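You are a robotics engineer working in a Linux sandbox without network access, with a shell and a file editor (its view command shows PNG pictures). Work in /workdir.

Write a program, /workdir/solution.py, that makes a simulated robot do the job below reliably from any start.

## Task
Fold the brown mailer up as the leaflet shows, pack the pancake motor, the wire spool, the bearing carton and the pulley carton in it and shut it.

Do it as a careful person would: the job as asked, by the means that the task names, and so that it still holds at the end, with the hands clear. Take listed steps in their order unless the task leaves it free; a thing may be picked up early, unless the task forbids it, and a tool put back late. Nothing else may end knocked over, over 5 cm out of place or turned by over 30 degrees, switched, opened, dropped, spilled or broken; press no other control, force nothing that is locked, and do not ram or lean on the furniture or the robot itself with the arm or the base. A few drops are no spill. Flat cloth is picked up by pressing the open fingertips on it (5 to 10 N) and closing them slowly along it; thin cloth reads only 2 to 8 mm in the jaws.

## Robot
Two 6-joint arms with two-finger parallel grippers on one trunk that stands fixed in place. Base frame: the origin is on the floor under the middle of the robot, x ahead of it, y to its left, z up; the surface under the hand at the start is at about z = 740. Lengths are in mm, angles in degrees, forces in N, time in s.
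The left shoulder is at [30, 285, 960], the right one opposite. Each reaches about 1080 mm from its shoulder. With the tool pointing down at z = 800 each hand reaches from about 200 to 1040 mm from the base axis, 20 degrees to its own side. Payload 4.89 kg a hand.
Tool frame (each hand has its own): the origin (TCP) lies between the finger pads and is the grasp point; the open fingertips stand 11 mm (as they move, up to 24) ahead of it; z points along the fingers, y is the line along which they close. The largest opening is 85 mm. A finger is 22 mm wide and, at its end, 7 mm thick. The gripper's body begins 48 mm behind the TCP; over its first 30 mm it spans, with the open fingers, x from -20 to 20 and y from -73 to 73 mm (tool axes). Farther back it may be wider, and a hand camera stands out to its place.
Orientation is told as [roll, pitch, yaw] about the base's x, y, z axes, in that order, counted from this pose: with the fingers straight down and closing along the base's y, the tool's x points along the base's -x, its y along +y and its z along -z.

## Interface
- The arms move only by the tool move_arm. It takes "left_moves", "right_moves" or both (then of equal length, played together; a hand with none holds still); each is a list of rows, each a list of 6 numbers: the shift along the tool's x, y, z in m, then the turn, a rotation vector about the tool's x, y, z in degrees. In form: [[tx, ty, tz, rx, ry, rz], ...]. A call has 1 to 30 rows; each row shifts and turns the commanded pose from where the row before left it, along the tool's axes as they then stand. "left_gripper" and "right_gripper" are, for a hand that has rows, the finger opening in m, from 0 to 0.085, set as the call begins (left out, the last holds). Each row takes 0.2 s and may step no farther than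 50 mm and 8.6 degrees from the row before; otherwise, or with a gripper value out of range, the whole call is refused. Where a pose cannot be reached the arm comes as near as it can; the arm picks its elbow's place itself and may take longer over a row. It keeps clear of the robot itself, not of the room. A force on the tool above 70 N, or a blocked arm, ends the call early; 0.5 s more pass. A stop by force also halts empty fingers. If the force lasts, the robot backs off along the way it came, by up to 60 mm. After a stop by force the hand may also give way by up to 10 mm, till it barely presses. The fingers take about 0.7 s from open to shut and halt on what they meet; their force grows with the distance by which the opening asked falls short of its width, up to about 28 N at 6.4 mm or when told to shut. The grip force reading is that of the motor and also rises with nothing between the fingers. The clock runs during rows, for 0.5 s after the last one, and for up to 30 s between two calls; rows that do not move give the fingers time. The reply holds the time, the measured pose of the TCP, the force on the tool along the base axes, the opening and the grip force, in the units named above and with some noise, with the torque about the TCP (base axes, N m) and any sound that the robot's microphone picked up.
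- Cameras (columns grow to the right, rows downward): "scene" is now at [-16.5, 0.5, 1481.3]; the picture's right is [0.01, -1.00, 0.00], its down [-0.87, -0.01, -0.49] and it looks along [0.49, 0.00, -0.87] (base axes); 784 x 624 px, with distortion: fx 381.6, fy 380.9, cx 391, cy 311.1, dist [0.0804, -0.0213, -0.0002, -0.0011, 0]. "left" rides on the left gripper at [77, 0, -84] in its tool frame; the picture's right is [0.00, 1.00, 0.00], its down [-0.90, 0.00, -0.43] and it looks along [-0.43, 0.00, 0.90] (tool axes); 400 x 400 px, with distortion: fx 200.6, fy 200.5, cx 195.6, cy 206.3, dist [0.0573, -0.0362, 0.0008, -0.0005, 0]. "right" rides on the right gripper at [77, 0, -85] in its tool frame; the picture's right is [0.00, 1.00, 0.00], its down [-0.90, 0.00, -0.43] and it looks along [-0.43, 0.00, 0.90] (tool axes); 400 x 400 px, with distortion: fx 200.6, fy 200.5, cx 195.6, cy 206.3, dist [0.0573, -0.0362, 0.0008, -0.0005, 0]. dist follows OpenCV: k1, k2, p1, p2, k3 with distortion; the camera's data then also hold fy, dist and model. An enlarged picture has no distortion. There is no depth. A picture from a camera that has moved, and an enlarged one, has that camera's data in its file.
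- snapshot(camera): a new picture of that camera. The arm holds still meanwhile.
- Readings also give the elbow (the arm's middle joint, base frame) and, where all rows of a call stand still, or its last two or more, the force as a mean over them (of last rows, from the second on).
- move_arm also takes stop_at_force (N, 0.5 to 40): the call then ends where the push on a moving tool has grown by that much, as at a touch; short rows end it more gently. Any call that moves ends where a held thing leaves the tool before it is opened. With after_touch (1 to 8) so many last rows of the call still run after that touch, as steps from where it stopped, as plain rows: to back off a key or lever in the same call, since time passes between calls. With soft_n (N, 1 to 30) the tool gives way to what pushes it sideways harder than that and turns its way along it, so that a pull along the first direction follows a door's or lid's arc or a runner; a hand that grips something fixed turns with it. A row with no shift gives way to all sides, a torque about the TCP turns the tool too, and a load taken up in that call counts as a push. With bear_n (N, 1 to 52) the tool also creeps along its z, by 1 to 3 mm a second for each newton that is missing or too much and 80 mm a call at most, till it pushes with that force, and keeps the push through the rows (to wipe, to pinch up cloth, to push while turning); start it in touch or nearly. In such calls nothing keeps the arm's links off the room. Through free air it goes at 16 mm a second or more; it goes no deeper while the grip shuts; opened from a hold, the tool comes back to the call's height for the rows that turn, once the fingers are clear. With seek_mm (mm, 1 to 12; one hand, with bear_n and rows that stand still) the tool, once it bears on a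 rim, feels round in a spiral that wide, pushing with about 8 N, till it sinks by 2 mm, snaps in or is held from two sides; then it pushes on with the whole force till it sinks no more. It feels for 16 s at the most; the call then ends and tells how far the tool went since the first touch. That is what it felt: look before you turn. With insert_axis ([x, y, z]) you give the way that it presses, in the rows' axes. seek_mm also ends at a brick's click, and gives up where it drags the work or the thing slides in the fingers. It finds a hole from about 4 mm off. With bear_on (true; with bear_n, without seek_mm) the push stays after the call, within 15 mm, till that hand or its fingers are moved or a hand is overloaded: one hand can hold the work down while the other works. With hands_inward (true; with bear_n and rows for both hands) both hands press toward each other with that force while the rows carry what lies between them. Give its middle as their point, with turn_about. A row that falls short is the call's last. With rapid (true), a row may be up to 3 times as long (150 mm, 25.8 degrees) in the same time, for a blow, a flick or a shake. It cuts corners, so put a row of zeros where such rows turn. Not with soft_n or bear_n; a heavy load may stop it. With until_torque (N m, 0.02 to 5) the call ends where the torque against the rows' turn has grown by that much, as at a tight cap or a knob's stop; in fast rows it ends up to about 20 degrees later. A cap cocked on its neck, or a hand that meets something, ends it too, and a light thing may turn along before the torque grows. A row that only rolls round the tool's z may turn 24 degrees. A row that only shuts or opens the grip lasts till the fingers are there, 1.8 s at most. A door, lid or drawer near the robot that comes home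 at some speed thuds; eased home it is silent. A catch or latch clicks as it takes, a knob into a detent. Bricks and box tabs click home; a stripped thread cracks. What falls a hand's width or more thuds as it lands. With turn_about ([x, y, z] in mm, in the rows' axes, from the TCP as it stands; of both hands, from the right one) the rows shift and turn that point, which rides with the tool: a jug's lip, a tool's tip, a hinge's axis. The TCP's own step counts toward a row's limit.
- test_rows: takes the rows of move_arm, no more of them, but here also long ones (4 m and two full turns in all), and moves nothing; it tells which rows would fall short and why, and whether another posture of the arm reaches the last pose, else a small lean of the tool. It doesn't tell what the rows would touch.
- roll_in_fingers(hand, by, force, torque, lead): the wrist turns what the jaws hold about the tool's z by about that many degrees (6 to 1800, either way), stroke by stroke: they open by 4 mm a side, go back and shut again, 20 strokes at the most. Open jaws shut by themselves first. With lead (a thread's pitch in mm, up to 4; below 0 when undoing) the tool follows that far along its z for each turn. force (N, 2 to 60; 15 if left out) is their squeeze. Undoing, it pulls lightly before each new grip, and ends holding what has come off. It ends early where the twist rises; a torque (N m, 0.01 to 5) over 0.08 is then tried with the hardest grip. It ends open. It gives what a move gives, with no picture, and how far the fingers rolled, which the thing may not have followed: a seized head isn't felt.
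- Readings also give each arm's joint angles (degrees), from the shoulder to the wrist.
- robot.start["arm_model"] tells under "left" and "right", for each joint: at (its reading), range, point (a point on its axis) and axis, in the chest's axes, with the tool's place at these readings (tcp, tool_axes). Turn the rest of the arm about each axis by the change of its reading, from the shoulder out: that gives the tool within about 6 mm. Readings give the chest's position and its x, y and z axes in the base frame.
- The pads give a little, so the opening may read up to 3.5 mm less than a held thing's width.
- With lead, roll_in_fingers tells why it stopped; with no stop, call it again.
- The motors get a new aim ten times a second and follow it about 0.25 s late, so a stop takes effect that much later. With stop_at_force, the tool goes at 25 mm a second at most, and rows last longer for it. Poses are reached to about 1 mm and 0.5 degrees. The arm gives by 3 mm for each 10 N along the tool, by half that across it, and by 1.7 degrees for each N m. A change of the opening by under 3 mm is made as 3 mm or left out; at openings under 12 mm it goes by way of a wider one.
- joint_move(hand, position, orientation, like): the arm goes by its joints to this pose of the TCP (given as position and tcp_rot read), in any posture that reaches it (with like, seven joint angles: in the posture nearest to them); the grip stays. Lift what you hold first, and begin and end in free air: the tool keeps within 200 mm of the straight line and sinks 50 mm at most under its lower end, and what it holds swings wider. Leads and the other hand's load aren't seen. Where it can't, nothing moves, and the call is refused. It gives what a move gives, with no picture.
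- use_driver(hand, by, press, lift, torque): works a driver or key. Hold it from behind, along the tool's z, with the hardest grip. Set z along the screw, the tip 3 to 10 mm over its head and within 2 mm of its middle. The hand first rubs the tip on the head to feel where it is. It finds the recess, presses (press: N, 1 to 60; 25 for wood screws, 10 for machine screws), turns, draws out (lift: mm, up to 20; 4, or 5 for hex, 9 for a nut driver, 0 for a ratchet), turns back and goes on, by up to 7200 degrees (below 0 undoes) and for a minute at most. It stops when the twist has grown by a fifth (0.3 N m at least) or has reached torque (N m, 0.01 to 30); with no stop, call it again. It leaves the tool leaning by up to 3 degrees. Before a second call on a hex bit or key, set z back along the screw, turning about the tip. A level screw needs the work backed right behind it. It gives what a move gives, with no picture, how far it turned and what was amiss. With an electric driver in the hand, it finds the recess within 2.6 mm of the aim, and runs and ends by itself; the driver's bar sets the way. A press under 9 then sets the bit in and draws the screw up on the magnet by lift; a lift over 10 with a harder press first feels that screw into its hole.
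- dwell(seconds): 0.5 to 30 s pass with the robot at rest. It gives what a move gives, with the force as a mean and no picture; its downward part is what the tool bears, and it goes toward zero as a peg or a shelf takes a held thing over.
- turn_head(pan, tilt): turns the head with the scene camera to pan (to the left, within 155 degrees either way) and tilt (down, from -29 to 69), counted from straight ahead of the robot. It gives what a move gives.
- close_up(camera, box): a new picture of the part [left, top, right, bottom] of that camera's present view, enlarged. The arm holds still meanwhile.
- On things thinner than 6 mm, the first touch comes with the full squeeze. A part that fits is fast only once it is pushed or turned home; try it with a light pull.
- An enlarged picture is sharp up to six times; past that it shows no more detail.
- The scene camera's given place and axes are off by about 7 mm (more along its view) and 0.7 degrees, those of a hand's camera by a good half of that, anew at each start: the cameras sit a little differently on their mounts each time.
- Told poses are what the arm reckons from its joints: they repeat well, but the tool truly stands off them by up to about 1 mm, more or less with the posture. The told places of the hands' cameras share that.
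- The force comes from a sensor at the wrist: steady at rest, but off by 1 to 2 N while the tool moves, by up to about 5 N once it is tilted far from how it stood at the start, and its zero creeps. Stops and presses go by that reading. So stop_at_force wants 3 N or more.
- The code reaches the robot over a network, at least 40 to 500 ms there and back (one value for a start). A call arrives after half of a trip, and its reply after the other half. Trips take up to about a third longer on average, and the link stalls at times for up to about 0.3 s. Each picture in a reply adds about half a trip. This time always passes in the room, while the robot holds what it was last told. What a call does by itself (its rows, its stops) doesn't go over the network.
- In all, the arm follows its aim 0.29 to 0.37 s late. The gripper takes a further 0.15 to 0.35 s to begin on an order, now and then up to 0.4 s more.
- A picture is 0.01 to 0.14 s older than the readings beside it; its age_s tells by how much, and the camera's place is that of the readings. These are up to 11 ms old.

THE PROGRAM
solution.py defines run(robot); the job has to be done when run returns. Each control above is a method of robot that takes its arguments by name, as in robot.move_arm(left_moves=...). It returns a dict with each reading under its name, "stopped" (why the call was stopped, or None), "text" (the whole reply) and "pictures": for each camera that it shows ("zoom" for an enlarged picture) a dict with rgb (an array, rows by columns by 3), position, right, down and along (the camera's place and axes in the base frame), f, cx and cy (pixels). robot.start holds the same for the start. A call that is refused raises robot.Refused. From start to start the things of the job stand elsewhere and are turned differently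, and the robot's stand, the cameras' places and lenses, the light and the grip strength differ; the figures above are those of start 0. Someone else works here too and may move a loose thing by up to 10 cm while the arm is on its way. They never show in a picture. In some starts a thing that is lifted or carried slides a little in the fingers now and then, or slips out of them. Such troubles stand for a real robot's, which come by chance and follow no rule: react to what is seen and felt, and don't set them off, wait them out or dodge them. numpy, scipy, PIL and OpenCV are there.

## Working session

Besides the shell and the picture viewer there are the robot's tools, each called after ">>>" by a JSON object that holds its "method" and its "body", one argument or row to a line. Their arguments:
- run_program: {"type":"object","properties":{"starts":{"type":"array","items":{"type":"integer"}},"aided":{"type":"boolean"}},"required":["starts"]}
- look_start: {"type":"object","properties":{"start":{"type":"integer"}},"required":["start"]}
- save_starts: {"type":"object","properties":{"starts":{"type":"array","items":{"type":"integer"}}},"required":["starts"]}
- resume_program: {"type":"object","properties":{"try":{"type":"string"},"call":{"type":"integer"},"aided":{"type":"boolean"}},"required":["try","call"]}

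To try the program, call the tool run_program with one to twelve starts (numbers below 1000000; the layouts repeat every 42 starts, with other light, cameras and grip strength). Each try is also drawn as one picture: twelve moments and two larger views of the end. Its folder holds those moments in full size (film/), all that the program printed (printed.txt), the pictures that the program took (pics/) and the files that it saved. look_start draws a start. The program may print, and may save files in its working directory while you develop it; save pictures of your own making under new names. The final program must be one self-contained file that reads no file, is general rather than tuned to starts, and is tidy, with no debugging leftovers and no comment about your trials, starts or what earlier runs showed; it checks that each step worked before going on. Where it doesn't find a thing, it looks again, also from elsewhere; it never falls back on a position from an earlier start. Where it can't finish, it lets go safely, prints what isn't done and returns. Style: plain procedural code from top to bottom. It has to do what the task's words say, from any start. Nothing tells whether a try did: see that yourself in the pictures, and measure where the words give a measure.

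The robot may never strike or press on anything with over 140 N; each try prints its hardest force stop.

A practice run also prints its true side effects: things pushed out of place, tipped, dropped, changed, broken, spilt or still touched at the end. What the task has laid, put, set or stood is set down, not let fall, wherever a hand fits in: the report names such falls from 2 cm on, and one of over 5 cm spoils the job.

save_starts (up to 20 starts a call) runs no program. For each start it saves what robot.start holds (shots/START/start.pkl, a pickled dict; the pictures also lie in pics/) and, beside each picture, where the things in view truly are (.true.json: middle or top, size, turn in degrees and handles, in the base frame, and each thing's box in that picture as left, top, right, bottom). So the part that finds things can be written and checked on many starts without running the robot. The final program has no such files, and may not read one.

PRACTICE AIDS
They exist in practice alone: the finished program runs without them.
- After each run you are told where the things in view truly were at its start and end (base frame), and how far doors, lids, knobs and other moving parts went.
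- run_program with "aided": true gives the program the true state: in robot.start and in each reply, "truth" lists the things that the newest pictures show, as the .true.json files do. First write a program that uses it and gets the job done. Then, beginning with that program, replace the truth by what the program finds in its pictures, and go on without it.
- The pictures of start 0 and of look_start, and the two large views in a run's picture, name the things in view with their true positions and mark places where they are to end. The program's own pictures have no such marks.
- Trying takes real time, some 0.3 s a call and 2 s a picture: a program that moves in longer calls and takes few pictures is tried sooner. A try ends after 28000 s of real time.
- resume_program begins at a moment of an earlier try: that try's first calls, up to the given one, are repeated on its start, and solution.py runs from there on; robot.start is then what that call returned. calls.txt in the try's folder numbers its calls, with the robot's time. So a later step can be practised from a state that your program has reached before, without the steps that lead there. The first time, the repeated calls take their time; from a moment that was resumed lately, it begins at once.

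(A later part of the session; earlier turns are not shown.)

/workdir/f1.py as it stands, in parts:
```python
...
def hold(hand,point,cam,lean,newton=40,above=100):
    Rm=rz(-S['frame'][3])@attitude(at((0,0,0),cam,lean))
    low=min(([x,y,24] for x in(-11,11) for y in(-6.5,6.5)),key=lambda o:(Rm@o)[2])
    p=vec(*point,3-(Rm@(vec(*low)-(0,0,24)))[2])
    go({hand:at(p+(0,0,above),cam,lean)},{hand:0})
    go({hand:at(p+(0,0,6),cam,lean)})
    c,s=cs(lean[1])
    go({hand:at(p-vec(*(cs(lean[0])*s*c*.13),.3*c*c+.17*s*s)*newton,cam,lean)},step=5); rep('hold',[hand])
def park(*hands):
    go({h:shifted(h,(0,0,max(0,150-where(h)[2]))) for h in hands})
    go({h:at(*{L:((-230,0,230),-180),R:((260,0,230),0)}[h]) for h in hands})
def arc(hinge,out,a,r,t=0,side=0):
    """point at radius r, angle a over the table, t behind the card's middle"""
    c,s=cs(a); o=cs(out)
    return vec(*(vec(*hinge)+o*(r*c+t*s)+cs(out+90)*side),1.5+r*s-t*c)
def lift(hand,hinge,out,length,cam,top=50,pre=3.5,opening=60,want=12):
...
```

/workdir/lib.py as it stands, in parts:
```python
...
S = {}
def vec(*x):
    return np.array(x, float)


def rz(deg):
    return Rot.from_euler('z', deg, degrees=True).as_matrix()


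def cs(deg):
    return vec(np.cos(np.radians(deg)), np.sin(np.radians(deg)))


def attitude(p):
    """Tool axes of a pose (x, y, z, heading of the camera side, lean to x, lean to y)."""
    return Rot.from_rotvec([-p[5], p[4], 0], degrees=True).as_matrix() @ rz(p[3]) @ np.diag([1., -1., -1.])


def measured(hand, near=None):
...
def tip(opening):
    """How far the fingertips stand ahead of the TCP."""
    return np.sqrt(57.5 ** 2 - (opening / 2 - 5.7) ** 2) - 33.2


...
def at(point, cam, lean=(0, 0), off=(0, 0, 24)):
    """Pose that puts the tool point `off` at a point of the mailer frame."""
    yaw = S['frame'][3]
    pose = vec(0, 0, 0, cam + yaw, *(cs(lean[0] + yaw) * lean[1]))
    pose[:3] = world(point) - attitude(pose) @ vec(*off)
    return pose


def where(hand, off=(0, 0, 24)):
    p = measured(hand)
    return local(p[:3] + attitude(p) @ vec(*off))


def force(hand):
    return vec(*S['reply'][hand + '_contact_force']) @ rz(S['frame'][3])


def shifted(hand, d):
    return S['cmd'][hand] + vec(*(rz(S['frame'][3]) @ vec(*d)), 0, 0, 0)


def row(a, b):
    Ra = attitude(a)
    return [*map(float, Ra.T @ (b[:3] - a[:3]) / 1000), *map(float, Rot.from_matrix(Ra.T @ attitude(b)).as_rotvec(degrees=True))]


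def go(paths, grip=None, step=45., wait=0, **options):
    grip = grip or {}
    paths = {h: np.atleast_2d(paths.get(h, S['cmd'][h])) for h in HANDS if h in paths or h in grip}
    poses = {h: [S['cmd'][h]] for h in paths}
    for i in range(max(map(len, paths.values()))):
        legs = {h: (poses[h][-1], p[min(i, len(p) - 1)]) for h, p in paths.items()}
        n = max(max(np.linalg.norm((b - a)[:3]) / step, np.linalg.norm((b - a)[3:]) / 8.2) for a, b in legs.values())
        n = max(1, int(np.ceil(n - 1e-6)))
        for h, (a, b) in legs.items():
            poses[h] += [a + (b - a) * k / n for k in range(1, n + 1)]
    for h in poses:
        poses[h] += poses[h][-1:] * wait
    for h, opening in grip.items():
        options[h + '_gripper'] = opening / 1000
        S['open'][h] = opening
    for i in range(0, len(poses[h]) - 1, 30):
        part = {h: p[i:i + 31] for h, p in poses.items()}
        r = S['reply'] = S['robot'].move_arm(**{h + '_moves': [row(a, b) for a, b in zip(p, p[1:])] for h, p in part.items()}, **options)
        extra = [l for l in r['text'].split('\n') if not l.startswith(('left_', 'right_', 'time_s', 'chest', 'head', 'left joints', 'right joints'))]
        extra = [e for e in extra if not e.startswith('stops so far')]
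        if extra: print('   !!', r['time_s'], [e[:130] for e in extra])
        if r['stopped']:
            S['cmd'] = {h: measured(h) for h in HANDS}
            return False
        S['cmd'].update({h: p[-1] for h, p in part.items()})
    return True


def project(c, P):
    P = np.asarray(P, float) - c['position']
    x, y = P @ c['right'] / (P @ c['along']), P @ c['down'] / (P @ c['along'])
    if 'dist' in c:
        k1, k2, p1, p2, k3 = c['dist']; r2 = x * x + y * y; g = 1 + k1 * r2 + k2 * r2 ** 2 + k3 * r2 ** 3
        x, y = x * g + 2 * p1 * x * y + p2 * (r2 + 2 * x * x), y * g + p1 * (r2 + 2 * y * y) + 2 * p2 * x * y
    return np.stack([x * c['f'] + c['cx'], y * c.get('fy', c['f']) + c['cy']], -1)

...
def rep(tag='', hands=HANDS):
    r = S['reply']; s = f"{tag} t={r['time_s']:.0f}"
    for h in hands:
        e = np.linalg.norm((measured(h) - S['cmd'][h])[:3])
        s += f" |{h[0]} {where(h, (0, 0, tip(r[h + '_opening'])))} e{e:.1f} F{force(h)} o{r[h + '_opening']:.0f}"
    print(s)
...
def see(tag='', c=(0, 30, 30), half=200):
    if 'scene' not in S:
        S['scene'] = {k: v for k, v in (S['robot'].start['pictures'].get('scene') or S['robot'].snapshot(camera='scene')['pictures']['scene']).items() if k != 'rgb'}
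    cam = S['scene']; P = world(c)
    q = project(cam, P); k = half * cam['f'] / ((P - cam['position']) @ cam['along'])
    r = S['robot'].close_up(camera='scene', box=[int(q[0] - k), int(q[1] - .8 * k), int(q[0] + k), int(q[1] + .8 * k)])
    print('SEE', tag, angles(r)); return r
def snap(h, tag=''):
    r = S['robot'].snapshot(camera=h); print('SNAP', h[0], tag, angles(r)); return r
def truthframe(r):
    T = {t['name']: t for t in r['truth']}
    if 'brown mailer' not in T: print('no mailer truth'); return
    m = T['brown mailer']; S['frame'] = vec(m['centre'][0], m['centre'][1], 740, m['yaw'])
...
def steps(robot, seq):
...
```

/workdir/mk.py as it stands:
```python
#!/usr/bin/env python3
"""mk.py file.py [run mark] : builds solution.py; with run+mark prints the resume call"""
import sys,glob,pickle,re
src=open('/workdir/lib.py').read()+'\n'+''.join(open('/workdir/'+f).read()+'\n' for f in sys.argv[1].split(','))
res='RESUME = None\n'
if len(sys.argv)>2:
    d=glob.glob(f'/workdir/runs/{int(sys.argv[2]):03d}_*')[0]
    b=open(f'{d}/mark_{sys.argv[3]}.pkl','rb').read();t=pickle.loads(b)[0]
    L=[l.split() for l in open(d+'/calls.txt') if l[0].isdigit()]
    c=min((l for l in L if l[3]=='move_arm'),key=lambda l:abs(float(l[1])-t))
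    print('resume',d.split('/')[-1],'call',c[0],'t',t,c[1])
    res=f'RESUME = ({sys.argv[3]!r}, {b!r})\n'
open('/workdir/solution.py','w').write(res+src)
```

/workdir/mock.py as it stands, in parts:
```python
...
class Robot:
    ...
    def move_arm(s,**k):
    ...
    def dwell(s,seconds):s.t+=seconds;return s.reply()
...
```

View /workdir/tmp/s.png

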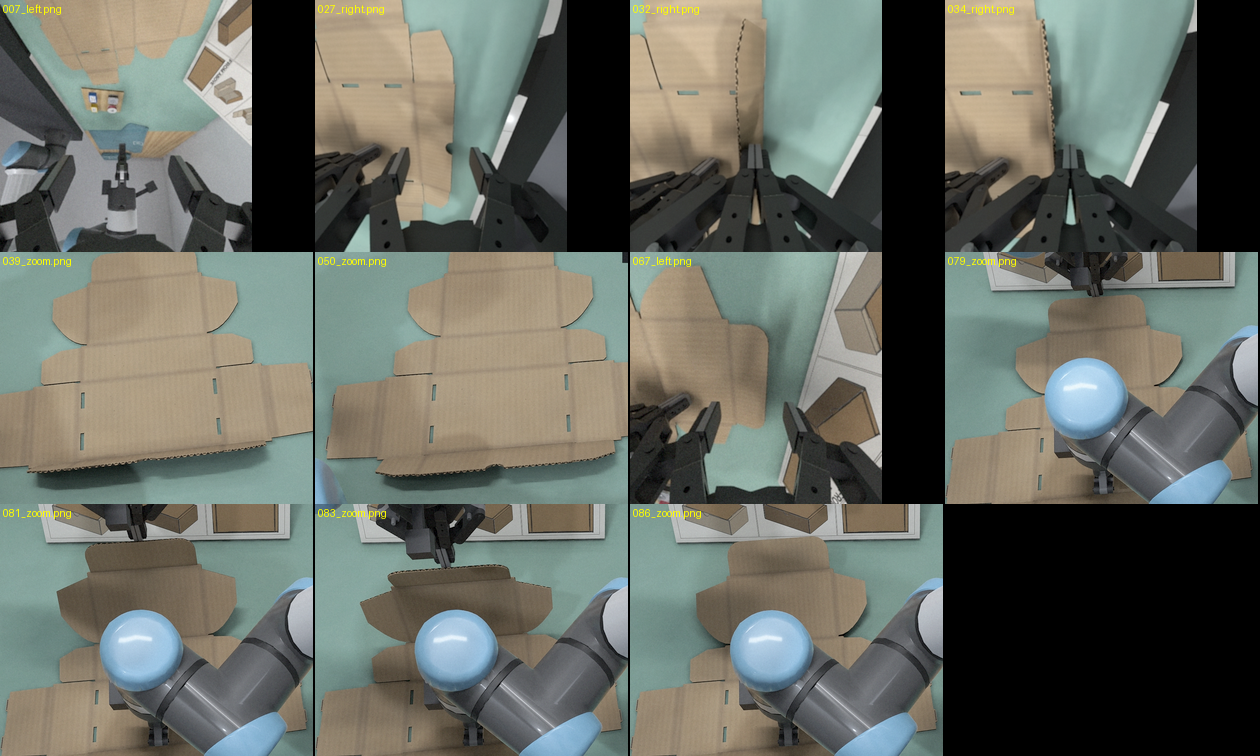

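View /workdir/tmp/leaf.png

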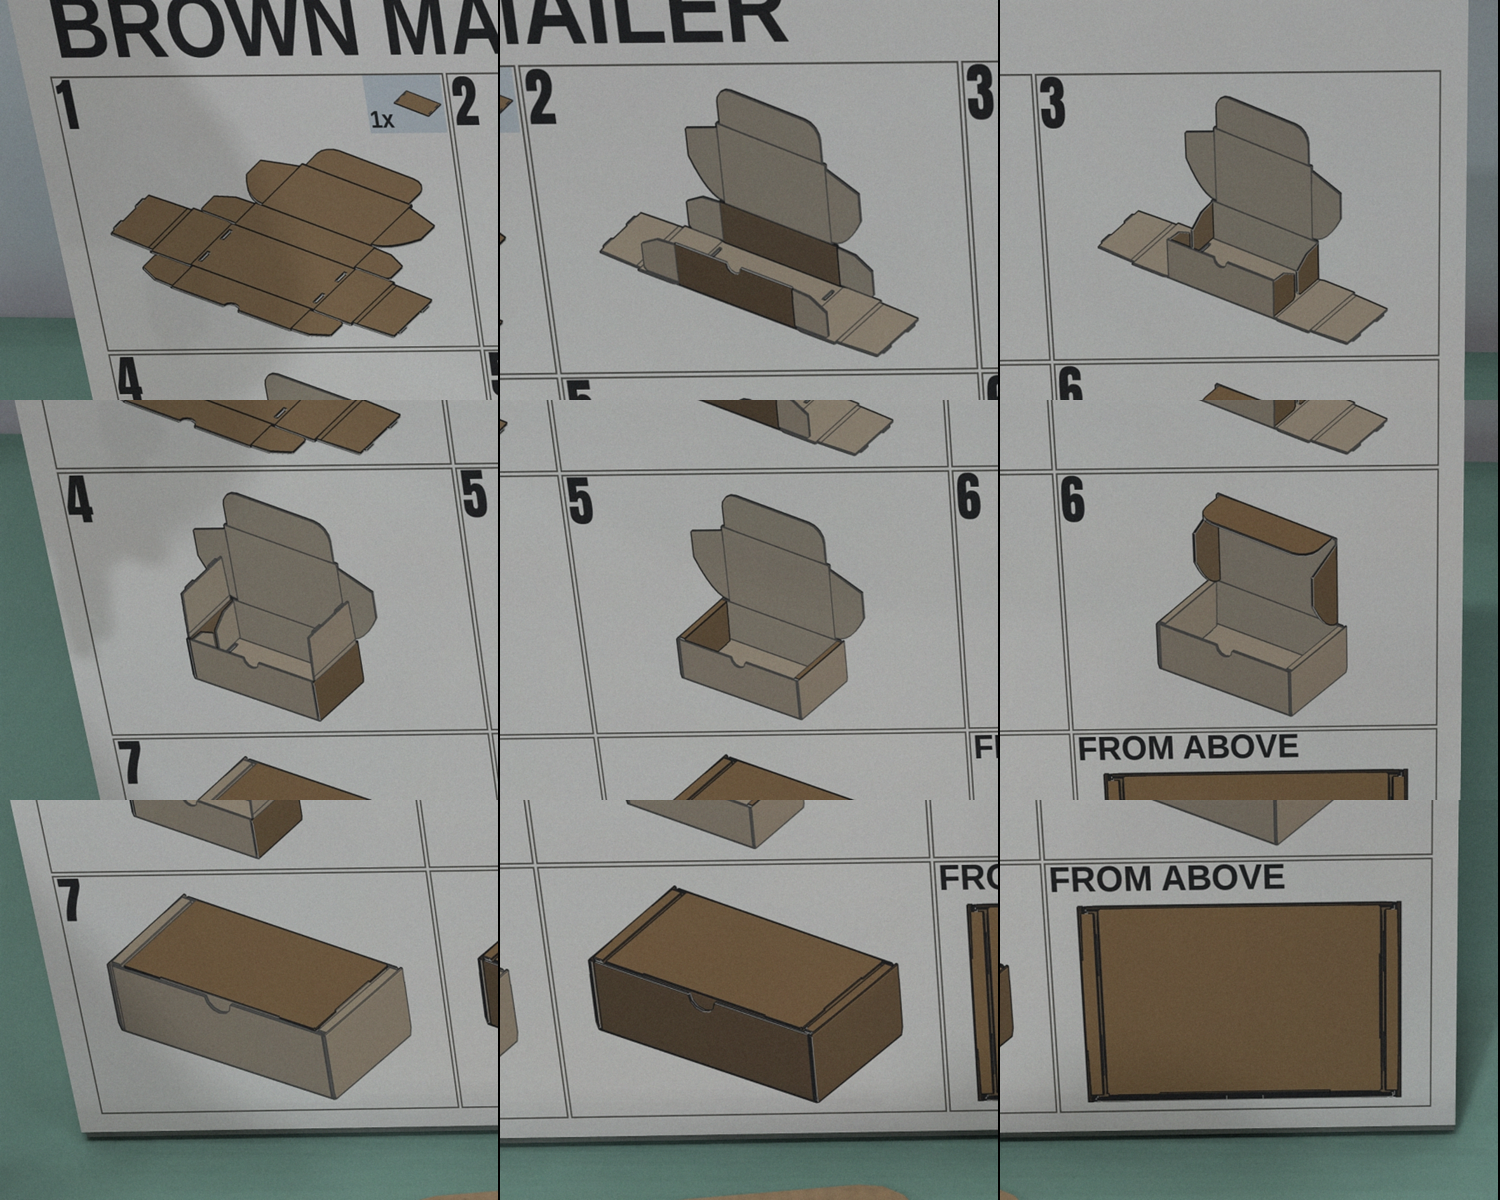

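```bash
cd /workdir && cat > f2.py <<'EOF'
def s_front():
    hold(L,(-15,22),-180,(90,25),55)
    lift(R,(30,-56.5),-90,58,0); snap(R)
    hinge,out,length,cam=(35,-56.5),-90,58,0
    off=(0,-6.5*np.sign(cs(cam-90)@cs(out)),24)
    def P(a):
        p=arc(hinge,out,a,length,1.5)-(0,0,min(12,length*cs(a)[1]-4)) if a<=90 else arc(hinge,out,a,length-12,1.5)
        return at(p,cam,(out,0),off)
    d=vec(*(cs(out+S['frame'][3])*14),0,0,0,0)
    go({R:P(18)+d+(0,0,50,0,0,0)},{R:0}); go({R:P(18)+d})
    zero=force(R)
    for a1,dw in ((75,0),(100,0),(125,0),(125,20),(150,0),(172,0),(172,20)):
        go({R:[P(a) for a in np.linspace(25,a1,int((a1-25)/12)+2)]},step=20,wait=3); print(a1,force(R)-zero); snap(R)
        if dw: S['reply']=S['robot'].dwell(seconds=dw); print(' after dwell',force(R)-zero)
        go({R:[P(a) for a in np.linspace(a1,25,int((a1-25)/12)+2)]+[P(25)+d]},step=20); snap(R,'rel')
    S['robot'].dwell(seconds=25); snap(R,'later')
def run(robot):
    steps(robot,[('photo',s_photo),('front',s_front),('end',lambda:0)])
EOF
./mk.py f1.py,f2.py 10 front && python3 mock.py
```

```text
resume 010_start0 call 9 t 13.7 13.7
== photo
== front
 lift 0:r54.5 N0.0 T0.0 | 10:r52.5 N0.0 T0.0
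75 [0. 0. 0.]
100 [0. 0. 0.]
125 [0. 0. 0.]
125 [0. 0. 0.]
 after dwell [0. 0. 0.]
   MOCK call 25 t 75 {'arms': (11, 'body', 'finger', 11)}
150 [0. 0. 0.]
   MOCK call 26 t 78 {'arms': (11, 'body', 'finger', 0)}
   MOCK call 27 t 82 {'arms': (7, 'body', 'finger', 13)}
172 [0. 0. 0.]
   MOCK call 28 t 86 {'arms': (7, 'body', 'finger', 0)}
   MOCK call 29 t 90 {'arms': (7, 'body', 'finger', 13)}
172 [0. 0. 0.]
 after dwell [0. 0. 0.]
   MOCK call 30 t 114 {'arms': (7, 'body', 'finger', 0)}
== end
total time 140 calls 31
```

```bash
cd /workdir && sed -i 's/hinge,out,length,cam=(35,-56.5)/hinge,out,length,cam=(50,-56.5)/' f2.py && ./mk.py f1.py,f2.py 10 front && python3 mock.py | grep MOCK
```

```text
resume 010_start0 call 9 t 13.7 13.7
   MOCK call 27 t 82 {'arms': (19, 'body', 'finger', 13)}
   MOCK call 28 t 86 {'arms': (19, 'body', 'finger', 0)}
   MOCK call 29 t 90 {'arms': (19, 'body', 'finger', 13)}
   MOCK call 30 t 114 {'arms': (19, 'body', 'finger', 0)}
```

>>> {"method": "resume_program", "body": {
  "try": "010_start0",
  "call": 9,
  "aided": true
}}

```text
start 0: the program ran to its end; ended at 153 s after 49 calls; force stops 0; side effects: mailer is still touched; picture: runs/011_start0/film.png
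truly, at the start (base frame, mm): brown mailer middle [360.0, 152.0, 741.0], turned -83.0 degrees; pancake motor middle [409.0, -132.0, 764.0], turned -97.0 degrees; brown mailer inside top [364.0, 153.0, 743.0], turned -83.0 degrees; wire spool middle [400.0, -207.0, 758.0], turned -97.0 degrees; bearing carton middle [326.0, -122.0, 758.0], turned -97.0 degrees; pulley carton middle [317.0, -197.0, 759.0], turned -97.0 degrees; mailer leaflet middle [758.0, 172.0, 873.0], turned -88.0 degrees; brown mailer tuck flap middle [607.0, 184.0, 741.0], turned to -0.0 degrees (shut 90.0, open 0.0); brown mailer lid middle [528.0, 174.0, 741.0], turned to -0.0 degrees (shut 90.0, open 0.0); brown mailer right lid wing middle [542.0, 71.0, 741.0], turned to 0.0 degrees (shut 90.0, open 0.0); brown mailer left lid wing middle [516.0, 276.0, 741.0], turned to 0.0 degrees (shut 90.0, open 0.0); brown mailer back wall middle [445.0, 163.0, 741.0], turned to -0.0 degrees (shut 90.0, open 0.0); brown mailer right back ear middle [458.0, 49.0, 741.0], turned to 0.0 degrees (shut 90.0, open 0.0); brown mailer left back ear middle [429.0, 277.0, 741.0], turned to 0.0 degrees (shut 90.0, open 0.0); brown mailer right outer wall middle [375.0, 31.0, 741.0], turned to -0.0 degrees (shut 90.0, open 0.0); brown mailer left outer wall middle [344.0, 274.0, 741.0], turned to -0.0 degrees (shut 90.0, open 0.0)
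truly, at the end (base frame, mm): brown mailer middle [361.0, 152.0, 741.0], turned -82.0 degrees; pancake motor middle [409.0, -132.0, 764.0], turned -97.0 degrees; brown mailer inside top [365.0, 152.0, 743.0], turned -82.0 degrees; wire spool middle [400.0, -207.0, 758.0], turned -97.0 degrees; bearing carton middle [326.0, -122.0, 758.0], turned -97.0 degrees; pulley carton middle [317.0, -197.0, 759.0], turned -97.0 degrees; brown mailer back wall middle [446.0, 163.0, 741.0], turned to 0.0 degrees (shut 90.0, open 0.0); brown mailer front wall middle [308.0, 145.0, 770.0], turned to 96.3 degrees (shut 90.0, open 0.0); brown mailer right front ear middle [306.0, 35.0, 771.0], turned to -44.6 degrees (shut 90.0, open 0.0); brown mailer left outer wall middle [345.0, 273.0, 742.0], turned to 0.1 degrees (shut 90.0, open 0.0); brown mailer left back ear middle [429.0, 277.0, 742.0], turned to 0.1 degrees (shut 90.0, open 0.0); brown mailer left front ear middle [276.0, 249.0, 771.0], turned to -44.6 degrees (shut 90.0, open 0.0); brown mailer lid middle [529.0, 175.0, 742.0], turned to -0.0 degrees (shut 90.0, open 0.0); brown mailer right back ear middle [460.0, 49.0, 742.0], turned to 0.1 degrees (shut 90.0, open 0.0); brown mailer right outer wall middle [378.0, 30.0, 742.0], turned to 0.1 degrees (shut 90.0, open 0.0); brown mailer left wall top middle [340.0, 305.0, 742.0], turned to -0.0 degrees (shut 90.0, open 0.0)
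truly, parts that move: brown mailer tuck flap turns from 90 (shut) to 0 (open) degrees: -0 at the start, -0 to -0 on the way, -0 at the end; brown mailer lid turns from 90 (shut) to 0 (open) degrees: -0 at the start, -0 to -0 on the way, -0 at the end; brown mailer right lid wing turns from 90 (shut) to 0 (open) degrees: 0 at the start, 0 to 0 on the way, 0 at the end; brown mailer left lid wing turns from 90 (shut) to 0 (open) degrees: 0 at the start, 0 to 0 on the way, 0 at the end; brown mailer back wall turns from 90 (shut) to 0 (open) degrees: -0 at the start, -0 to -0 on the way, 0 at the end; brown mailer right back ear turns from 90 (shut) to 0 (open) degrees: 0 at the start, 0 to 0.1 on the way, 0.1 at the end; brown mailer left back ear turns from 90 (shut) to 0 (open) degrees: 0 at the start, 0 to 0.1 on the way, 0.1 at the end; brown mailer right outer wall turns from 90 (shut) to 0 (open) degrees: -0 at the start, -0 to 0.1 on the way, 0.1 at the end
== front
hold t=20 |l [-14.5  21.2   3. ] e12.6 F[-3.2 -3.2 41. ] o0
 lift 0:r54.5 N7.8 T-1.7 | 10:r53.3 N8.9 T3.6 | 20:r52.4 N9.8 T6.2 | 30:r51.8 N8.2 T6.2 | 40:r50.7 N10.6 T6.0 | 50:r50.3 N13.0 T6.8
SNAP r  M[0. 0. 1.] -83/0 FW=18
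75 [ 0.6 -4.8  6.8]
SNAP r  M[0.1 1.  1. ] -82/0 FW=78
SNAP r rel M[0.1 1.  1. ] -82/0 FW=39
100 [ 0.4 -3.5 -1. ]
SNAP r  M[0.1 1.  1. ] -82/0 FW=102
SNAP r rel M[0.1 1.  1. ] -82/0 FW=53
125 [ 0.9 -3.8  0.4]
SNAP r  M[0.1 1.  1. ] -82/0 FW=123
SNAP r rel M[0.1 1.  1. ] -82/0 FW=64
125 [-0.  -3.5 -0.5]
SNAP r  M[0.1 1.  1. ] -82/0 FW=123
 after dwell [ 0.1 -2.9 -0.3]
SNAP r rel M[0.1 1.  1. ] -82/0 FW=73
150 [ 0.8 -8.   7. ]
SNAP r  M[0.1 1.  1. ] -82/0 FW=143 LFE=-17 RFE=-17
SNAP r rel M[0.1 1.  1. ] -82/0 FW=79 LFE=-4 RFE=-4
172 [ 2.4 -6.1 17.5]
SNAP r  M[0.1 1.  1. ] -82/0 FW=160 LFE=-76 RFE=-76
SNAP r rel M[0.1 1.  1. ] -82/0 FW=88 LFE=-37 RFE=-37
172 [ 0.7 -7.1 17.4]
SNAP r  M[0.1 1.  1. ] -82/0 FW=161 LFE=-77 RFE=-77
 after dwell [ 0.8 -6.5 17.1]
SNAP r rel M[0.1 1.  1. ] -82/0 FW=96 LFE=-45 RFE=-45
SNAP r later M[0.1 1.  1. ] -82/0 FW=96 LFE=-45 RFE=-45
== end
```

```bash
cd /workdir
cat > f2.py <<'EOF'
def s_front():
    hold(L,(-15,22),-180,(90,25),55)
    lift(R,(30,-56.5),-90,58,0)
    hinge,out,length,cam=(50,-56.5),-90,58,0
    off=(0,-6.5*np.sign(cs(cam-90)@cs(out)),24)
    def P(a):
        p=arc(hinge,out,a,length,1.5)-(0,0,min(12,length*cs(a)[1]-4)) if a<=90 else arc(hinge,out,a,length-12,1.5)
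        return at(p,cam,(out,0),off)
    d=vec(*(cs(out+S['frame'][3])*14),0,0,0,0)
    go({R:P(18)+d+(0,0,50,0,0,0)},{R:0}); go({R:P(18)+d})
    go({R:[P(a) for a in range(25,50,12)]},step=20)
    for a1,dw in ((140,0),(140,0),(140,0),(140,5),(140,15),(140,30)):
        go({R:[P(a) for a in np.linspace(50,a1,9)]},step=20)
        if dw: S['reply']=S['robot'].dwell(seconds=dw)
        if dw==30: snap(R)
        go({R:[P(a) for a in np.linspace(a1,50,5)]},step=30); snap(R,f'rel {dw}')
    park(L,R)
def s_carry():
    go({R:at((0,-56.5,110),0)},{R:50}); truthframe(snap(R))
    go({R:at((32,-56.5,100),0)});go({R:at((32,-56.5,28),0)})
    go({},{R:0},wait=4); rep('pinch',[R]); snap(R)
    go({R:shifted(R,(0,0,3))})
    S['frame']=vec(328,205,740,-90)
    go({R:[at((32,-56.5,31),0),at((32,-56.5,28),0)]},step=15)
    go({},{R:50},wait=4); snap(R); park(R)
    truthframe(see('carried')); print(S['frame'])
def run(robot):
    steps(robot,[('photo',s_photo),('front',s_front),('carry',s_carry),('end',lambda:0)])
EOF
./mk.py f1.py,f2.py 10 front && python3 mock.py | grep MOCK
```

```text
resume 010_start0 call 9 t 13.7 13.7
```

>>> {"method": "resume_program", "body": {
  "try": "010_start0",
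  "call": 9,
  "aided": true
}}

```text
start 0: the program ran to its end; ended at 140 s after 55 calls; force stops 0; side effects: none; picture: runs/012_start0/film.png
truly, at the start (base frame, mm): brown mailer middle [360.0, 152.0, 741.0], turned -83.0 degrees; pancake motor middle [409.0, -132.0, 764.0], turned -97.0 degrees; brown mailer inside top [364.0, 153.0, 743.0], turned -83.0 degrees; wire spool middle [400.0, -207.0, 758.0], turned -97.0 degrees; bearing carton middle [326.0, -122.0, 758.0], turned -97.0 degrees; pulley carton middle [317.0, -197.0, 759.0], turned -97.0 degrees; mailer leaflet middle [758.0, 172.0, 873.0], turned -88.0 degrees; brown mailer tuck flap middle [607.0, 184.0, 741.0], turned to -0.0 degrees (shut 90.0, open 0.0); brown mailer lid middle [528.0, 174.0, 741.0], turned to -0.0 degrees (shut 90.0, open 0.0); brown mailer right lid wing middle [542.0, 71.0, 741.0], turned to 0.0 degrees (shut 90.0, open 0.0); brown mailer left lid wing middle [516.0, 276.0, 741.0], turned to 0.0 degrees (shut 90.0, open 0.0); brown mailer back wall middle [445.0, 163.0, 741.0], turned to -0.0 degrees (shut 90.0, open 0.0); brown mailer right back ear middle [458.0, 49.0, 741.0], turned to 0.0 degrees (shut 90.0, open 0.0); brown mailer left back ear middle [429.0, 277.0, 741.0], turned to 0.0 degrees (shut 90.0, open 0.0); brown mailer right outer wall middle [375.0, 31.0, 741.0], turned to -0.0 degrees (shut 90.0, open 0.0); brown mailer left outer wall middle [344.0, 274.0, 741.0], turned to -0.0 degrees (shut 90.0, open 0.0)
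truly, at the end (base frame, mm): brown mailer middle [328.0, 204.0, 742.0], turned -90.0 degrees; pancake motor middle [409.0, -132.0, 764.0], turned -97.0 degrees; brown mailer inside top [332.0, 204.0, 743.0], turned -90.0 degrees; wire spool middle [400.0, -207.0, 758.0], turned -97.0 degrees; bearing carton middle [326.0, -122.0, 758.0], turned -97.0 degrees; pulley carton middle [317.0, -197.0, 759.0], turned -97.0 degrees; brown mailer left front ear middle [266.0, 319.0, 769.0], turned to -1.4 degrees (shut 90.0, open 0.0); brown mailer left inner wall middle [328.0, 391.0, 742.0], turned to -0.0 degrees (shut 90.0, open 0.0); brown mailer left wall top middle [328.0, 359.0, 742.0], turned to -0.0 degrees (shut 90.0, open 0.0); brown mailer left outer wall middle [328.0, 327.0, 742.0], turned to 0.0 degrees (shut 90.0, open 0.0); brown mailer right inner wall middle [328.0, 18.0, 742.0], turned to -0.0 degrees (shut 90.0, open 0.0); brown mailer left back ear middle [412.0, 319.0, 742.0], turned to 0.1 degrees (shut 90.0, open 0.0); brown mailer right wall top middle [328.0, 50.0, 742.0], turned to -0.0 degrees (shut 90.0, open 0.0); brown mailer right front ear middle [266.0, 90.0, 769.0], turned to -1.4 degrees (shut 90.0, open 0.0); spares board middle [363.0, -165.0, 744.0], turned -97.0 degrees; brown mailer right outer wall middle [328.0, 82.0, 742.0], turned to 0.1 degrees (shut 90.0, open 0.0)
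truly, parts that move: brown mailer tuck flap turns from 90 (shut) to 0 (open) degrees: -0 at the start, -0 to -0 on the way, -0 at the end; brown mailer lid turns from 90 (shut) to 0 (open) degrees: -0 at the start, -0 to -0 on the way, -0 at the end; brown mailer right lid wing turns from 90 (shut) to 0 (open) degrees: 0 at the start, 0 to 0 on the way, 0 at the end; brown mailer left lid wing turns from 90 (shut) to 0 (open) degrees: 0 at the start, 0 to 0 on the way, 0 at the end; brown mailer back wall turns from 90 (shut) to 0 (open) degrees: -0 at the start, -0 to 0.3 on the way, 0 at the end; brown mailer right back ear turns from 90 (shut) to 0 (open) degrees: 0 at the start, 0 to 0.1 on the way, 0.1 at the end; brown mailer left back ear turns from 90 (shut) to 0 (open) degrees: 0 at the start, 0 to 0.1 on the way, 0.1 at the end; brown mailer right outer wall turns from 90 (shut) to 0 (open) degrees: -0 at the start, -0 to 0.1 on the way, 0.1 at the end
== front
hold t=20 |l [-14.5  21.2   3. ] e12.6 F[-3.2 -3.2 41. ] o0
 lift 0:r54.5 N7.8 T-1.7 | 10:r53.3 N8.9 T3.6 | 20:r52.4 N9.8 T6.2 | 30:r51.8 N8.2 T6.2 | 40:r50.7 N10.6 T6.0 | 50:r50.3 N13.0 T6.8
SNAP r rel 0 M[0.1 1.  1. ] -82/0 FW=69
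SNAP r rel 0 M[0.1 1.  1. ] -82/0 FW=73
SNAP r rel 0 M[0.1 1.  1. ] -82/0 FW=75
SNAP r rel 5 M[0.1 1.  1. ] -82/0 FW=80
SNAP r rel 15 M[0.1 1.  1. ] -82/0 FW=80
SNAP r  M[0.1 1.  1. ] -82/0 FW=135 LFE=-2 RFE=-2
SNAP r rel 30 M[0.1 1.  1. ] -82/0 FW=80
== carry
SNAP r  M[0.1 1.  2. ] -82/0 FW=80
pinch t=129 |r [ 31.6 -56.3  28.5] e0.8 F[-0.5 -0.3  0.2] o3
SNAP r  M[0. 0. 2.] -82/0 FW=90
SNAP r  M[ 1. -0.  2.] -90/0 FW=80
SEE carried M[ 1. -0.  2.] -90/0 
[328. 204. 740. -90.]
== end
```

```bash
cd /workdir
python3 - <<'EOF'
s=open('lib.py').read()
old=s[s.index("    for i in range(0, len(poses[h]) - 1, 30):"):s.index("def project")]
new='''    i = 0
    while i < len(poses[h]) - 1:
        part = {h: [S['cmd'][h], *p[i + 1:i + 31]] for h, p in poses.items()}
        r = S['reply'] = S['robot'].move_arm(**{h + '_moves': [row(a, b) for a, b in zip(p, p[1:])] for h, p in part.items()}, **options)
        extra = [l for l in r['text'].split('\\n') if not l.startswith(('left_', 'right_', 'time_s', 'chest', 'head', 'left joints', 'right joints'))]
        extra = [e for e in extra if not e.startswith('stops so far')]
        if extra: print('   !!', r['time_s'], [e[:160] for e in extra])
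        if r['stopped']:
            S['cmd'].update({h: measured(h) for h in part})
            return False
        S['cmd'].update({h: p[-1] for h, p in part.items()})
        i += 30
    return True


'''
open('lib.py','w').write(s.replace(old,new))
EOF
cat > g1.py <<'EOF'
MOCK=False
L,R='left','right'
HOME=vec(305,205,740,-90)
def dwell(t): S['reply']=S['robot'].dwell(seconds=t)
def lowest(cam,lean):
    Rm=rz(-S['frame'][3])@attitude(at((0,0,0),cam,lean))
    return min((Rm@(x,y,z))[2] for x in(-11,11) for y,z in((-6.5,0),(6.5,0),(13,-6),(-13,-6)))
def hold(hand,point,cam,lean,newton=38,above=100):
    p=vec(*point,3-lowest(cam,lean))
    go({hand:[at(p+(0,0,above),cam,lean),at(p+(0,0,6),cam,lean)]},{hand:0}); zero=force(hand)
    c,s=cs(lean[1]); d=-vec(*(cs(lean[0])*s*c*.13),.3*c*c+.17*s*s)
    go({hand:at(p+d*newton,cam,lean)},step=5)
    for _ in range(2):
        miss=newton-(force(hand)-zero)[2]
        if miss<5 or MOCK: break
        go({hand:shifted(hand,d*miss)},step=5)
    rep('hold',[hand])
def park(*hands):
    go({h:shifted(h,(0,0,max(0,150-where(h)[2]))) for h in hands})
    go({h:at(*{L:((-230,0,230),-180),R:((260,0,230),0)}[h]) for h in hands})
def arc(hinge,out,a,r,t=0,side=0):
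    """point at radius r, angle a over the table, t behind the card's middle"""
    c,s=cs(a); o=cs(out)
    return vec(*(vec(*hinge)+o*(r*c+t*s)+cs(out+90)*side),1.5+r*s-t*c)
def lift(hand,hinge,out,length,cam,top=50,pre=3.5,opening=60,want=12):
    lean=(out,4.5); off=(0,opening/2*np.sign(cs(cam-90)@cs(out)),tip(opening))
    P=lambda a,r,t=2:at(arc(hinge,out,a,r,t),cam,lean,off)
    go({hand:[P(0,length+8,-70),P(0,length+8,-5)]},{hand:opening}); zero=force(hand)
    go({hand:[P(0,length+3,2.3),P(0,length-pre,2.)]},step=3)
    r=length-pre; a=0; log=[]
    while True:
        f=force(hand)-zero; N=f[:2]@cs(out)*cs(a)[0]+f[2]*cs(a)[1]; T=f[:2]@cs(out)*cs(a)[1]-f[2]*cs(a)[0]
        log.append(f'{a}:r{r:.1f} N{N:.1f} T{T:.1f}')
        if a>=top or (a and N<2 and not MOCK): break
        r+=np.clip((N-want)/3.5,-2,2); a+=10
        go({hand:[P(a-5,r),P(a,r)]},step=5)
    print(' lift',' | '.join(log))
    go({hand:[P(a,length+8),P(a,length+8)+vec(*(cs(out+S['frame'][3])*25),20,0,0,0)]})
def pusher(hinge,out,length,cam,a,lean=None):
    lean=lean or (out,0); off=(0,-6.5*np.sign(cs(cam-90)@cs(out)),24)
    p=arc(hinge,out,a,length,1.5)-(0,0,min(12,length*cs(a)[1]-4)) if a<=90 else arc(hinge,out,a,length-12,1.5)
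    return at(p,cam,lean,off)
def moved(pose,d): return pose+vec(*(rz(S['frame'][3])@vec(*d)),0,0,0)
def s_front():
    truthframe(S['robot'].start)
    hold(L,(-15,18),-180,(90,25))
    lift(R,(30,-56.5),-90,58,0)
    P=lambda a:pusher((50,-56.5),-90,58,0,a)
    go({R:[moved(P(18),(0,-14,50)),moved(P(18),(0,-14,0))]},{R:0})
    go({R:[P(a) for a in np.linspace(18,148,13)]},step=14); dwell(6)
    go({R:[P(125),P(100),P(75),moved(P(75),(0,-5,60))]}); go({L:shifted(L,(0,0,100))}); park(L)
def s_carry():
    go({R:at((32,-56.5,110),0)},{R:50}); truthframe(snap(R))
    go({R:at((32,-56.5,28),0)})
    go({},{R:0},wait=4); rep('pinch',[R])
    go({R:shifted(R,(0,0,3))})
    S['frame']=HOME.copy()
    go({R:[at((32,-56.5,31),0),at((32,-56.5,28),0)]},step=15)
    go({},{R:50},wait=3); go({R:shifted(R,(0,0,80))}); truthframe(snap(R)); print(S['frame'])
def s_tuck():
    hold(R,(10,-10),0,(-45,12))
    lift(L,(-5,224),90,52,-180); snap(L)
def s_back():
    cam=-180; off=(0,-6.5*np.sign(cs(cam-90)@cs(90)),24)
    P=lambda v,w,lean:at((-5,v,w),cam,(90,lean),off)
    go({L:[P(288,50,0),P(286,7,0)]},{L:0})
    go({L:[P(272,7,0),P(267,20,0),P(260,42,0),P(243,78,5),P(218,112,15),P(188,140,25),P(150,160,38),P(122,155,45)]},step=18); rep('',[L]); snap(L)
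    go({L:[P(114,110,45),P(106,60,45),P(97,35,45)]},step=15); rep('',[L]); snap(L)
    A=lambda a:P(*arc((0,56.5),90,a,49,1.5)[1:],45)
    go({L:[A(a) for a in range(50,111,12)]},step=12); rep(); snap(L)
    go({L:[A(a) for a in (120,130,140,146)]},step=12); rep(); snap(L); dwell(5)
    go({L:[A(a) for a in (125,100,75)]+[P(150,60,45),P(190,110,40)]},step=25); snap(L)
    go({R:shifted(R,(0,-15,100))}); see('back',(0,40,60),200)
def run(robot):
    steps(robot,[('front',s_front),('carry',s_carry),('tuck',s_tuck),('back',s_back),('end',lambda:0)])
EOF
./mk.py g1.py && python3 mock.py
```

```text
== front
   MOCK call 10 t 18 {'arms': (19, 'finger', 'finger', 0)}
 lift 0:r54.5 N0.0 T0.0 | 10:r52.5 N0.0 T0.0 | 20:r50.5 N0.0 T0.0 | 30:r48.5 N0.0 T0.0 | 40:r46.5 N0.0 T0.0 | 50:r44.5 N0.0 T0.0
== carry
no mailer truth
no mailer truth
[305. 205. 740. -90.]
== tuck
 lift 0:r48.5 N0.0 T0.0 | 10:r46.5 N0.0 T0.0 | 20:r44.5 N0.0 T0.0 | 30:r42.5 N0.0 T0.0 | 40:r40.5 N0.0 T0.0 | 50:r38.5 N0.0 T0.0
== back
   MOCK call 41 t 75 {'arms': (18, 'finger', 'finger', 5)}
   MOCK call 42 t 77 {'arms': (3, 'finger', 'finger', 3)}
   MOCK call 43 t 85 {'arms': (9, 'finger', 'finger', 0)}
== end
total time 87 calls 45
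```

```bash
cd /workdir && sed -i 's/hold(R,(10,-10),0,(-45,12))/hold(R,(10,-10),-90,(-90,18))/; s/A=lambda a:P(\*arc((0,56.5),90,a,49,1.5)\[1:\],45)/A=lambda a:P(*arc((0,56.5),90,a,49,1.5)[1:],48)/' g1.py && ./mk.py g1.py && python3 mock.py | grep MOCK
```

```text
   MOCK call 10 t 18 {'arms': (19, 'finger', 'finger', 0)}
   MOCK call 44 t 88 {'arms': (-9, 'upper', 'body', 2)}
   MOCK call 45 t 89 {'arms': (-9, 'upper', 'body', 0)}
```

>>> {"method": "run_program", "body": {
  "starts": [0],
  "aided": true
}}

```text
start 0: the program ran to its end; ended at 103 s after 59 calls; force stops 0; side effects: none; picture: runs/013_start0/film.png
truly, at the start (base frame, mm): brown mailer middle [360.0, 152.0, 741.0], turned -83.0 degrees; pancake motor middle [409.0, -132.0, 764.0], turned -97.0 degrees; brown mailer inside top [364.0, 153.0, 743.0], turned -83.0 degrees; wire spool middle [400.0, -207.0, 758.0], turned -97.0 degrees; bearing carton middle [326.0, -122.0, 758.0], turned -97.0 degrees; pulley carton middle [317.0, -197.0, 759.0], turned -97.0 degrees; mailer leaflet middle [758.0, 172.0, 873.0], turned -88.0 degrees; brown mailer tuck flap middle [607.0, 184.0, 741.0], turned to -0.0 degrees (shut 90.0, open 0.0); brown mailer lid middle [528.0, 174.0, 741.0], turned to -0.0 degrees (shut 90.0, open 0.0); brown mailer right lid wing middle [542.0, 71.0, 741.0], turned to 0.0 degrees (shut 90.0, open 0.0); brown mailer left lid wing middle [516.0, 276.0, 741.0], turned to 0.0 degrees (shut 90.0, open 0.0); brown mailer back wall middle [445.0, 163.0, 741.0], turned to -0.0 degrees (shut 90.0, open 0.0); brown mailer right back ear middle [458.0, 49.0, 741.0], turned to 0.0 degrees (shut 90.0, open 0.0); brown mailer left back ear middle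 [429.0, 277.0, 741.0], turned to 0.0 degrees (shut 90.0, open 0.0); brown mailer right outer wall middle [375.0, 31.0, 741.0], turned to -0.0 degrees (shut 90.0, open 0.0); brown mailer left outer wall middle [344.0, 274.0, 741.0], turned to -0.0 degrees (shut 90.0, open 0.0)
truly, at the end (base frame, mm): brown mailer middle [305.0, 206.0, 742.0], turned -90.0 degrees; pancake motor middle [409.0, -132.0, 764.0], turned -97.0 degrees; brown mailer inside top [309.0, 206.0, 743.0], turned -90.0 degrees; wire spool middle [400.0, -207.0, 758.0], turned -97.0 degrees; bearing carton middle [326.0, -122.0, 758.0], turned -97.0 degrees; pulley carton middle [317.0, -197.0, 759.0], turned -97.0 degrees; brown mailer front wall middle [245.0, 206.0, 770.0], turned to 82.6 degrees (shut 90.0, open 0.0); brown mailer tuck flap middle [553.0, 207.0, 750.0], turned to 17.0 degrees (shut 90.0, open 0.0); brown mailer lid middle [474.0, 206.0, 742.0], turned to 0.3 degrees (shut 90.0, open 0.0); brown mailer right front ear middle [245.0, 91.0, 769.0], turned to -0.5 degrees (shut 90.0, open 0.0); brown mailer left front ear middle [244.0, 320.0, 769.0], turned to -0.5 degrees (shut 90.0, open 0.0); brown mailer right outer wall middle [305.0, 83.0, 742.0], turned to 0.0 degrees (shut 90.0, open 0.0); brown mailer back wall middle [391.0, 206.0, 741.0], turned to -0.0 degrees (shut 90.0, open 0.0); brown mailer left lid wing middle [475.0, 310.0, 742.0], turned to 0.2 degrees (shut 90.0, open 0.0); brown mailer right lid wing middle [476.0, 103.0, 742.0], turned to 0.1 degrees (shut 90.0, open 0.0); brown mailer left outer wall middle [304.0, 328.0, 742.0], turned to 0.2 degrees (shut 90.0, open 0.0)
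truly, parts that move: brown mailer tuck flap turns from 90 (shut) to 0 (open) degrees: -0 at the start, -0 to 43.3 on the way, 17 at the end; brown mailer lid turns from 90 (shut) to 0 (open) degrees: -0 at the start, -0.1 to 9.2 on the way, 0.3 at the end; brown mailer right lid wing turns from 90 (shut) to 0 (open) degrees: 0 at the start, 0 to 0.1 on the way, 0.1 at the end; brown mailer left lid wing turns from 90 (shut) to 0 (open) degrees: 0 at the start, 0 to 0.2 on the way, 0.2 at the end; brown mailer back wall turns from 90 (shut) to 0 (open) degrees: -0 at the start, -0 to 1.4 on the way, -0 at the end; brown mailer right back ear turns from 90 (shut) to 0 (open) degrees: 0 at the start, 0 to 0 on the way, 0 at the end; brown mailer left back ear turns from 90 (shut) to 0 (open) degrees: 0 at the start, 0 to 0.3 on the way, 0.3 at the end; brown mailer right outer wall turns from 90 (shut) to 0 (open) degrees: -0 at the start, -0 to -0 on the way, 0 at the end
== front
hold t=8 |l [-14.5  17.    3.1] e12.0 F[-2.8 -1.8 34.2] o0
 lift 0:r54.5 N5.1 T-3.5 | 10:r52.5 N9.2 T3.5 | 20:r51.7 N10.1 T5.8 | 30:r51.2 N10.1 T6.0 | 40:r50.6 N9.9 T6.8 | 50:r50.0 N12.8 T6.5
== carry
SNAP r  M[0.1 1.  2. ] -82/0 FW=83
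pinch t=47 |r [ 31.8 -56.2  27.9] e0.3 F[-0.8  0.6 -0.7] o3
SNAP r  M[0. 0. 2.] -90/0 FW=83
[305. 205. 740. -90.]
== tuck
hold t=62 |r [ 9.8 -8.7  5.9] e15.5 F[11.4 -5.  37.2] o0
 lift 0:r48.5 N7.3 T-0.6 | 10:r47.2 N10.1 T2.0 | 20:r46.6 N11.8 T3.2 | 30:r46.6 N14.4 T6.2 | 40:r47.3 N16.6 T9.9 | 50:r48.6 N6.7 T4.2
SNAP l  M[-1.  0.  1.] -90/0 FW=83 TF=18
== back
 t=85 |l [ -4.5 126.5 150. ] e0.6 F[ 1.  -0.3 -0.5] o0
SNAP l  M[-1.  0.  1.] -90/0 FW=83
 t=88 |l [ -4.3 101.1  30.1] e0.8 F[ 0.4 -0.7 -0.8] o0
SNAP l  M[-1.  0.  1.] -90/0 FW=83
 t=90 |l [-4.  45.4 42.9] e1.0 F[ 0.2 -0.4 -0.6] o0 |r [ 8.8 -8.4  6. ] e15.6 F[ 6.4 -4.  35.9] o0
SNAP l  M[-1.  0.  1.] -90/0 FW=83
 t=92 |l [-4.3 21.  25. ] e0.7 F[-0.1 -0.1 -0.5] o0 |r [ 8.7 -8.4  6. ] e15.6 F[ 6.1 -4.  36.1] o0
SNAP l  M[-1.  0.  1.] -90/0 FW=83
SNAP l  M[-1.  0.  1.] -90/0 FW=83 TF=17
SEE back M[-1.  0.  2.] -90/0 FW=83 TF=17
== end
```

```bash
cd /workdir && python3 - <<'EOF'
s=open('g1.py').read()
s=s.replace("def lift(hand,hinge,out,length,cam,top=50,pre=3.5,opening=60,want=12):","def lift(hand,hinge,out,length,cam,top=40,pre=3.5,opening=60,want=12,reach=6):")
s=s.replace("""    go({hand:[P(a,length+8),P(a,length+8)+vec(*(cs(out+S['frame'][3])*25),20,0,0,0)]})""","""    Q=lambda d,w:at((*(vec(*hinge)+cs(out)*d),w),cam,lean,off)
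    go({hand:[Q(.5*length,.6*length),Q(reach,.66*length)]},step=8); rep('pushed',[hand])
    go({hand:[Q(length+4,.66*length),Q(length+4,length+25)]},step=30)""")
s=s.replace("hold(R,(10,-10),-90,(-90,18))","hold(R,(10,-10),-90,(-75,18))")
s=s.replace("""    go({L:[P(288,50,0),P(286,7,0)]},{L:0})
    go({L:[P(272,7,0),P(267,20,0),P(260,42,0),P(243,78,5),P(218,112,15),P(188,140,25),P(150,160,38),P(122,155,45)]},step=18); rep('',[L]); snap(L)""","""    go({L:[P(288,70,0),P(286,18,0)]},{L:0})
    go({L:[P(270,18,3),P(256,42,8),P(240,78,14),P(215,110,22)]},step=10); rep('',[L]); snap(L)
    go({L:[P(185,136,30),P(150,152,38),P(122,150,45)]},step=18); rep('',[L]); snap(L)""")
open('g1.py','w').write(s)
EOF
./mk.py g1.py 13 tuck && python3 mock.py | grep MOCK
```

```text
resume 013_start0 call 30 t 54.7 54.7
   MOCK call 10 t 19 {'arms': (10, 'body', 'finger', 4)}
   MOCK call 45 t 92 {'arms': (11, 'upper', 'body', 2)}
   MOCK call 46 t 93 {'arms': (11, 'upper', 'body', 0)}
```

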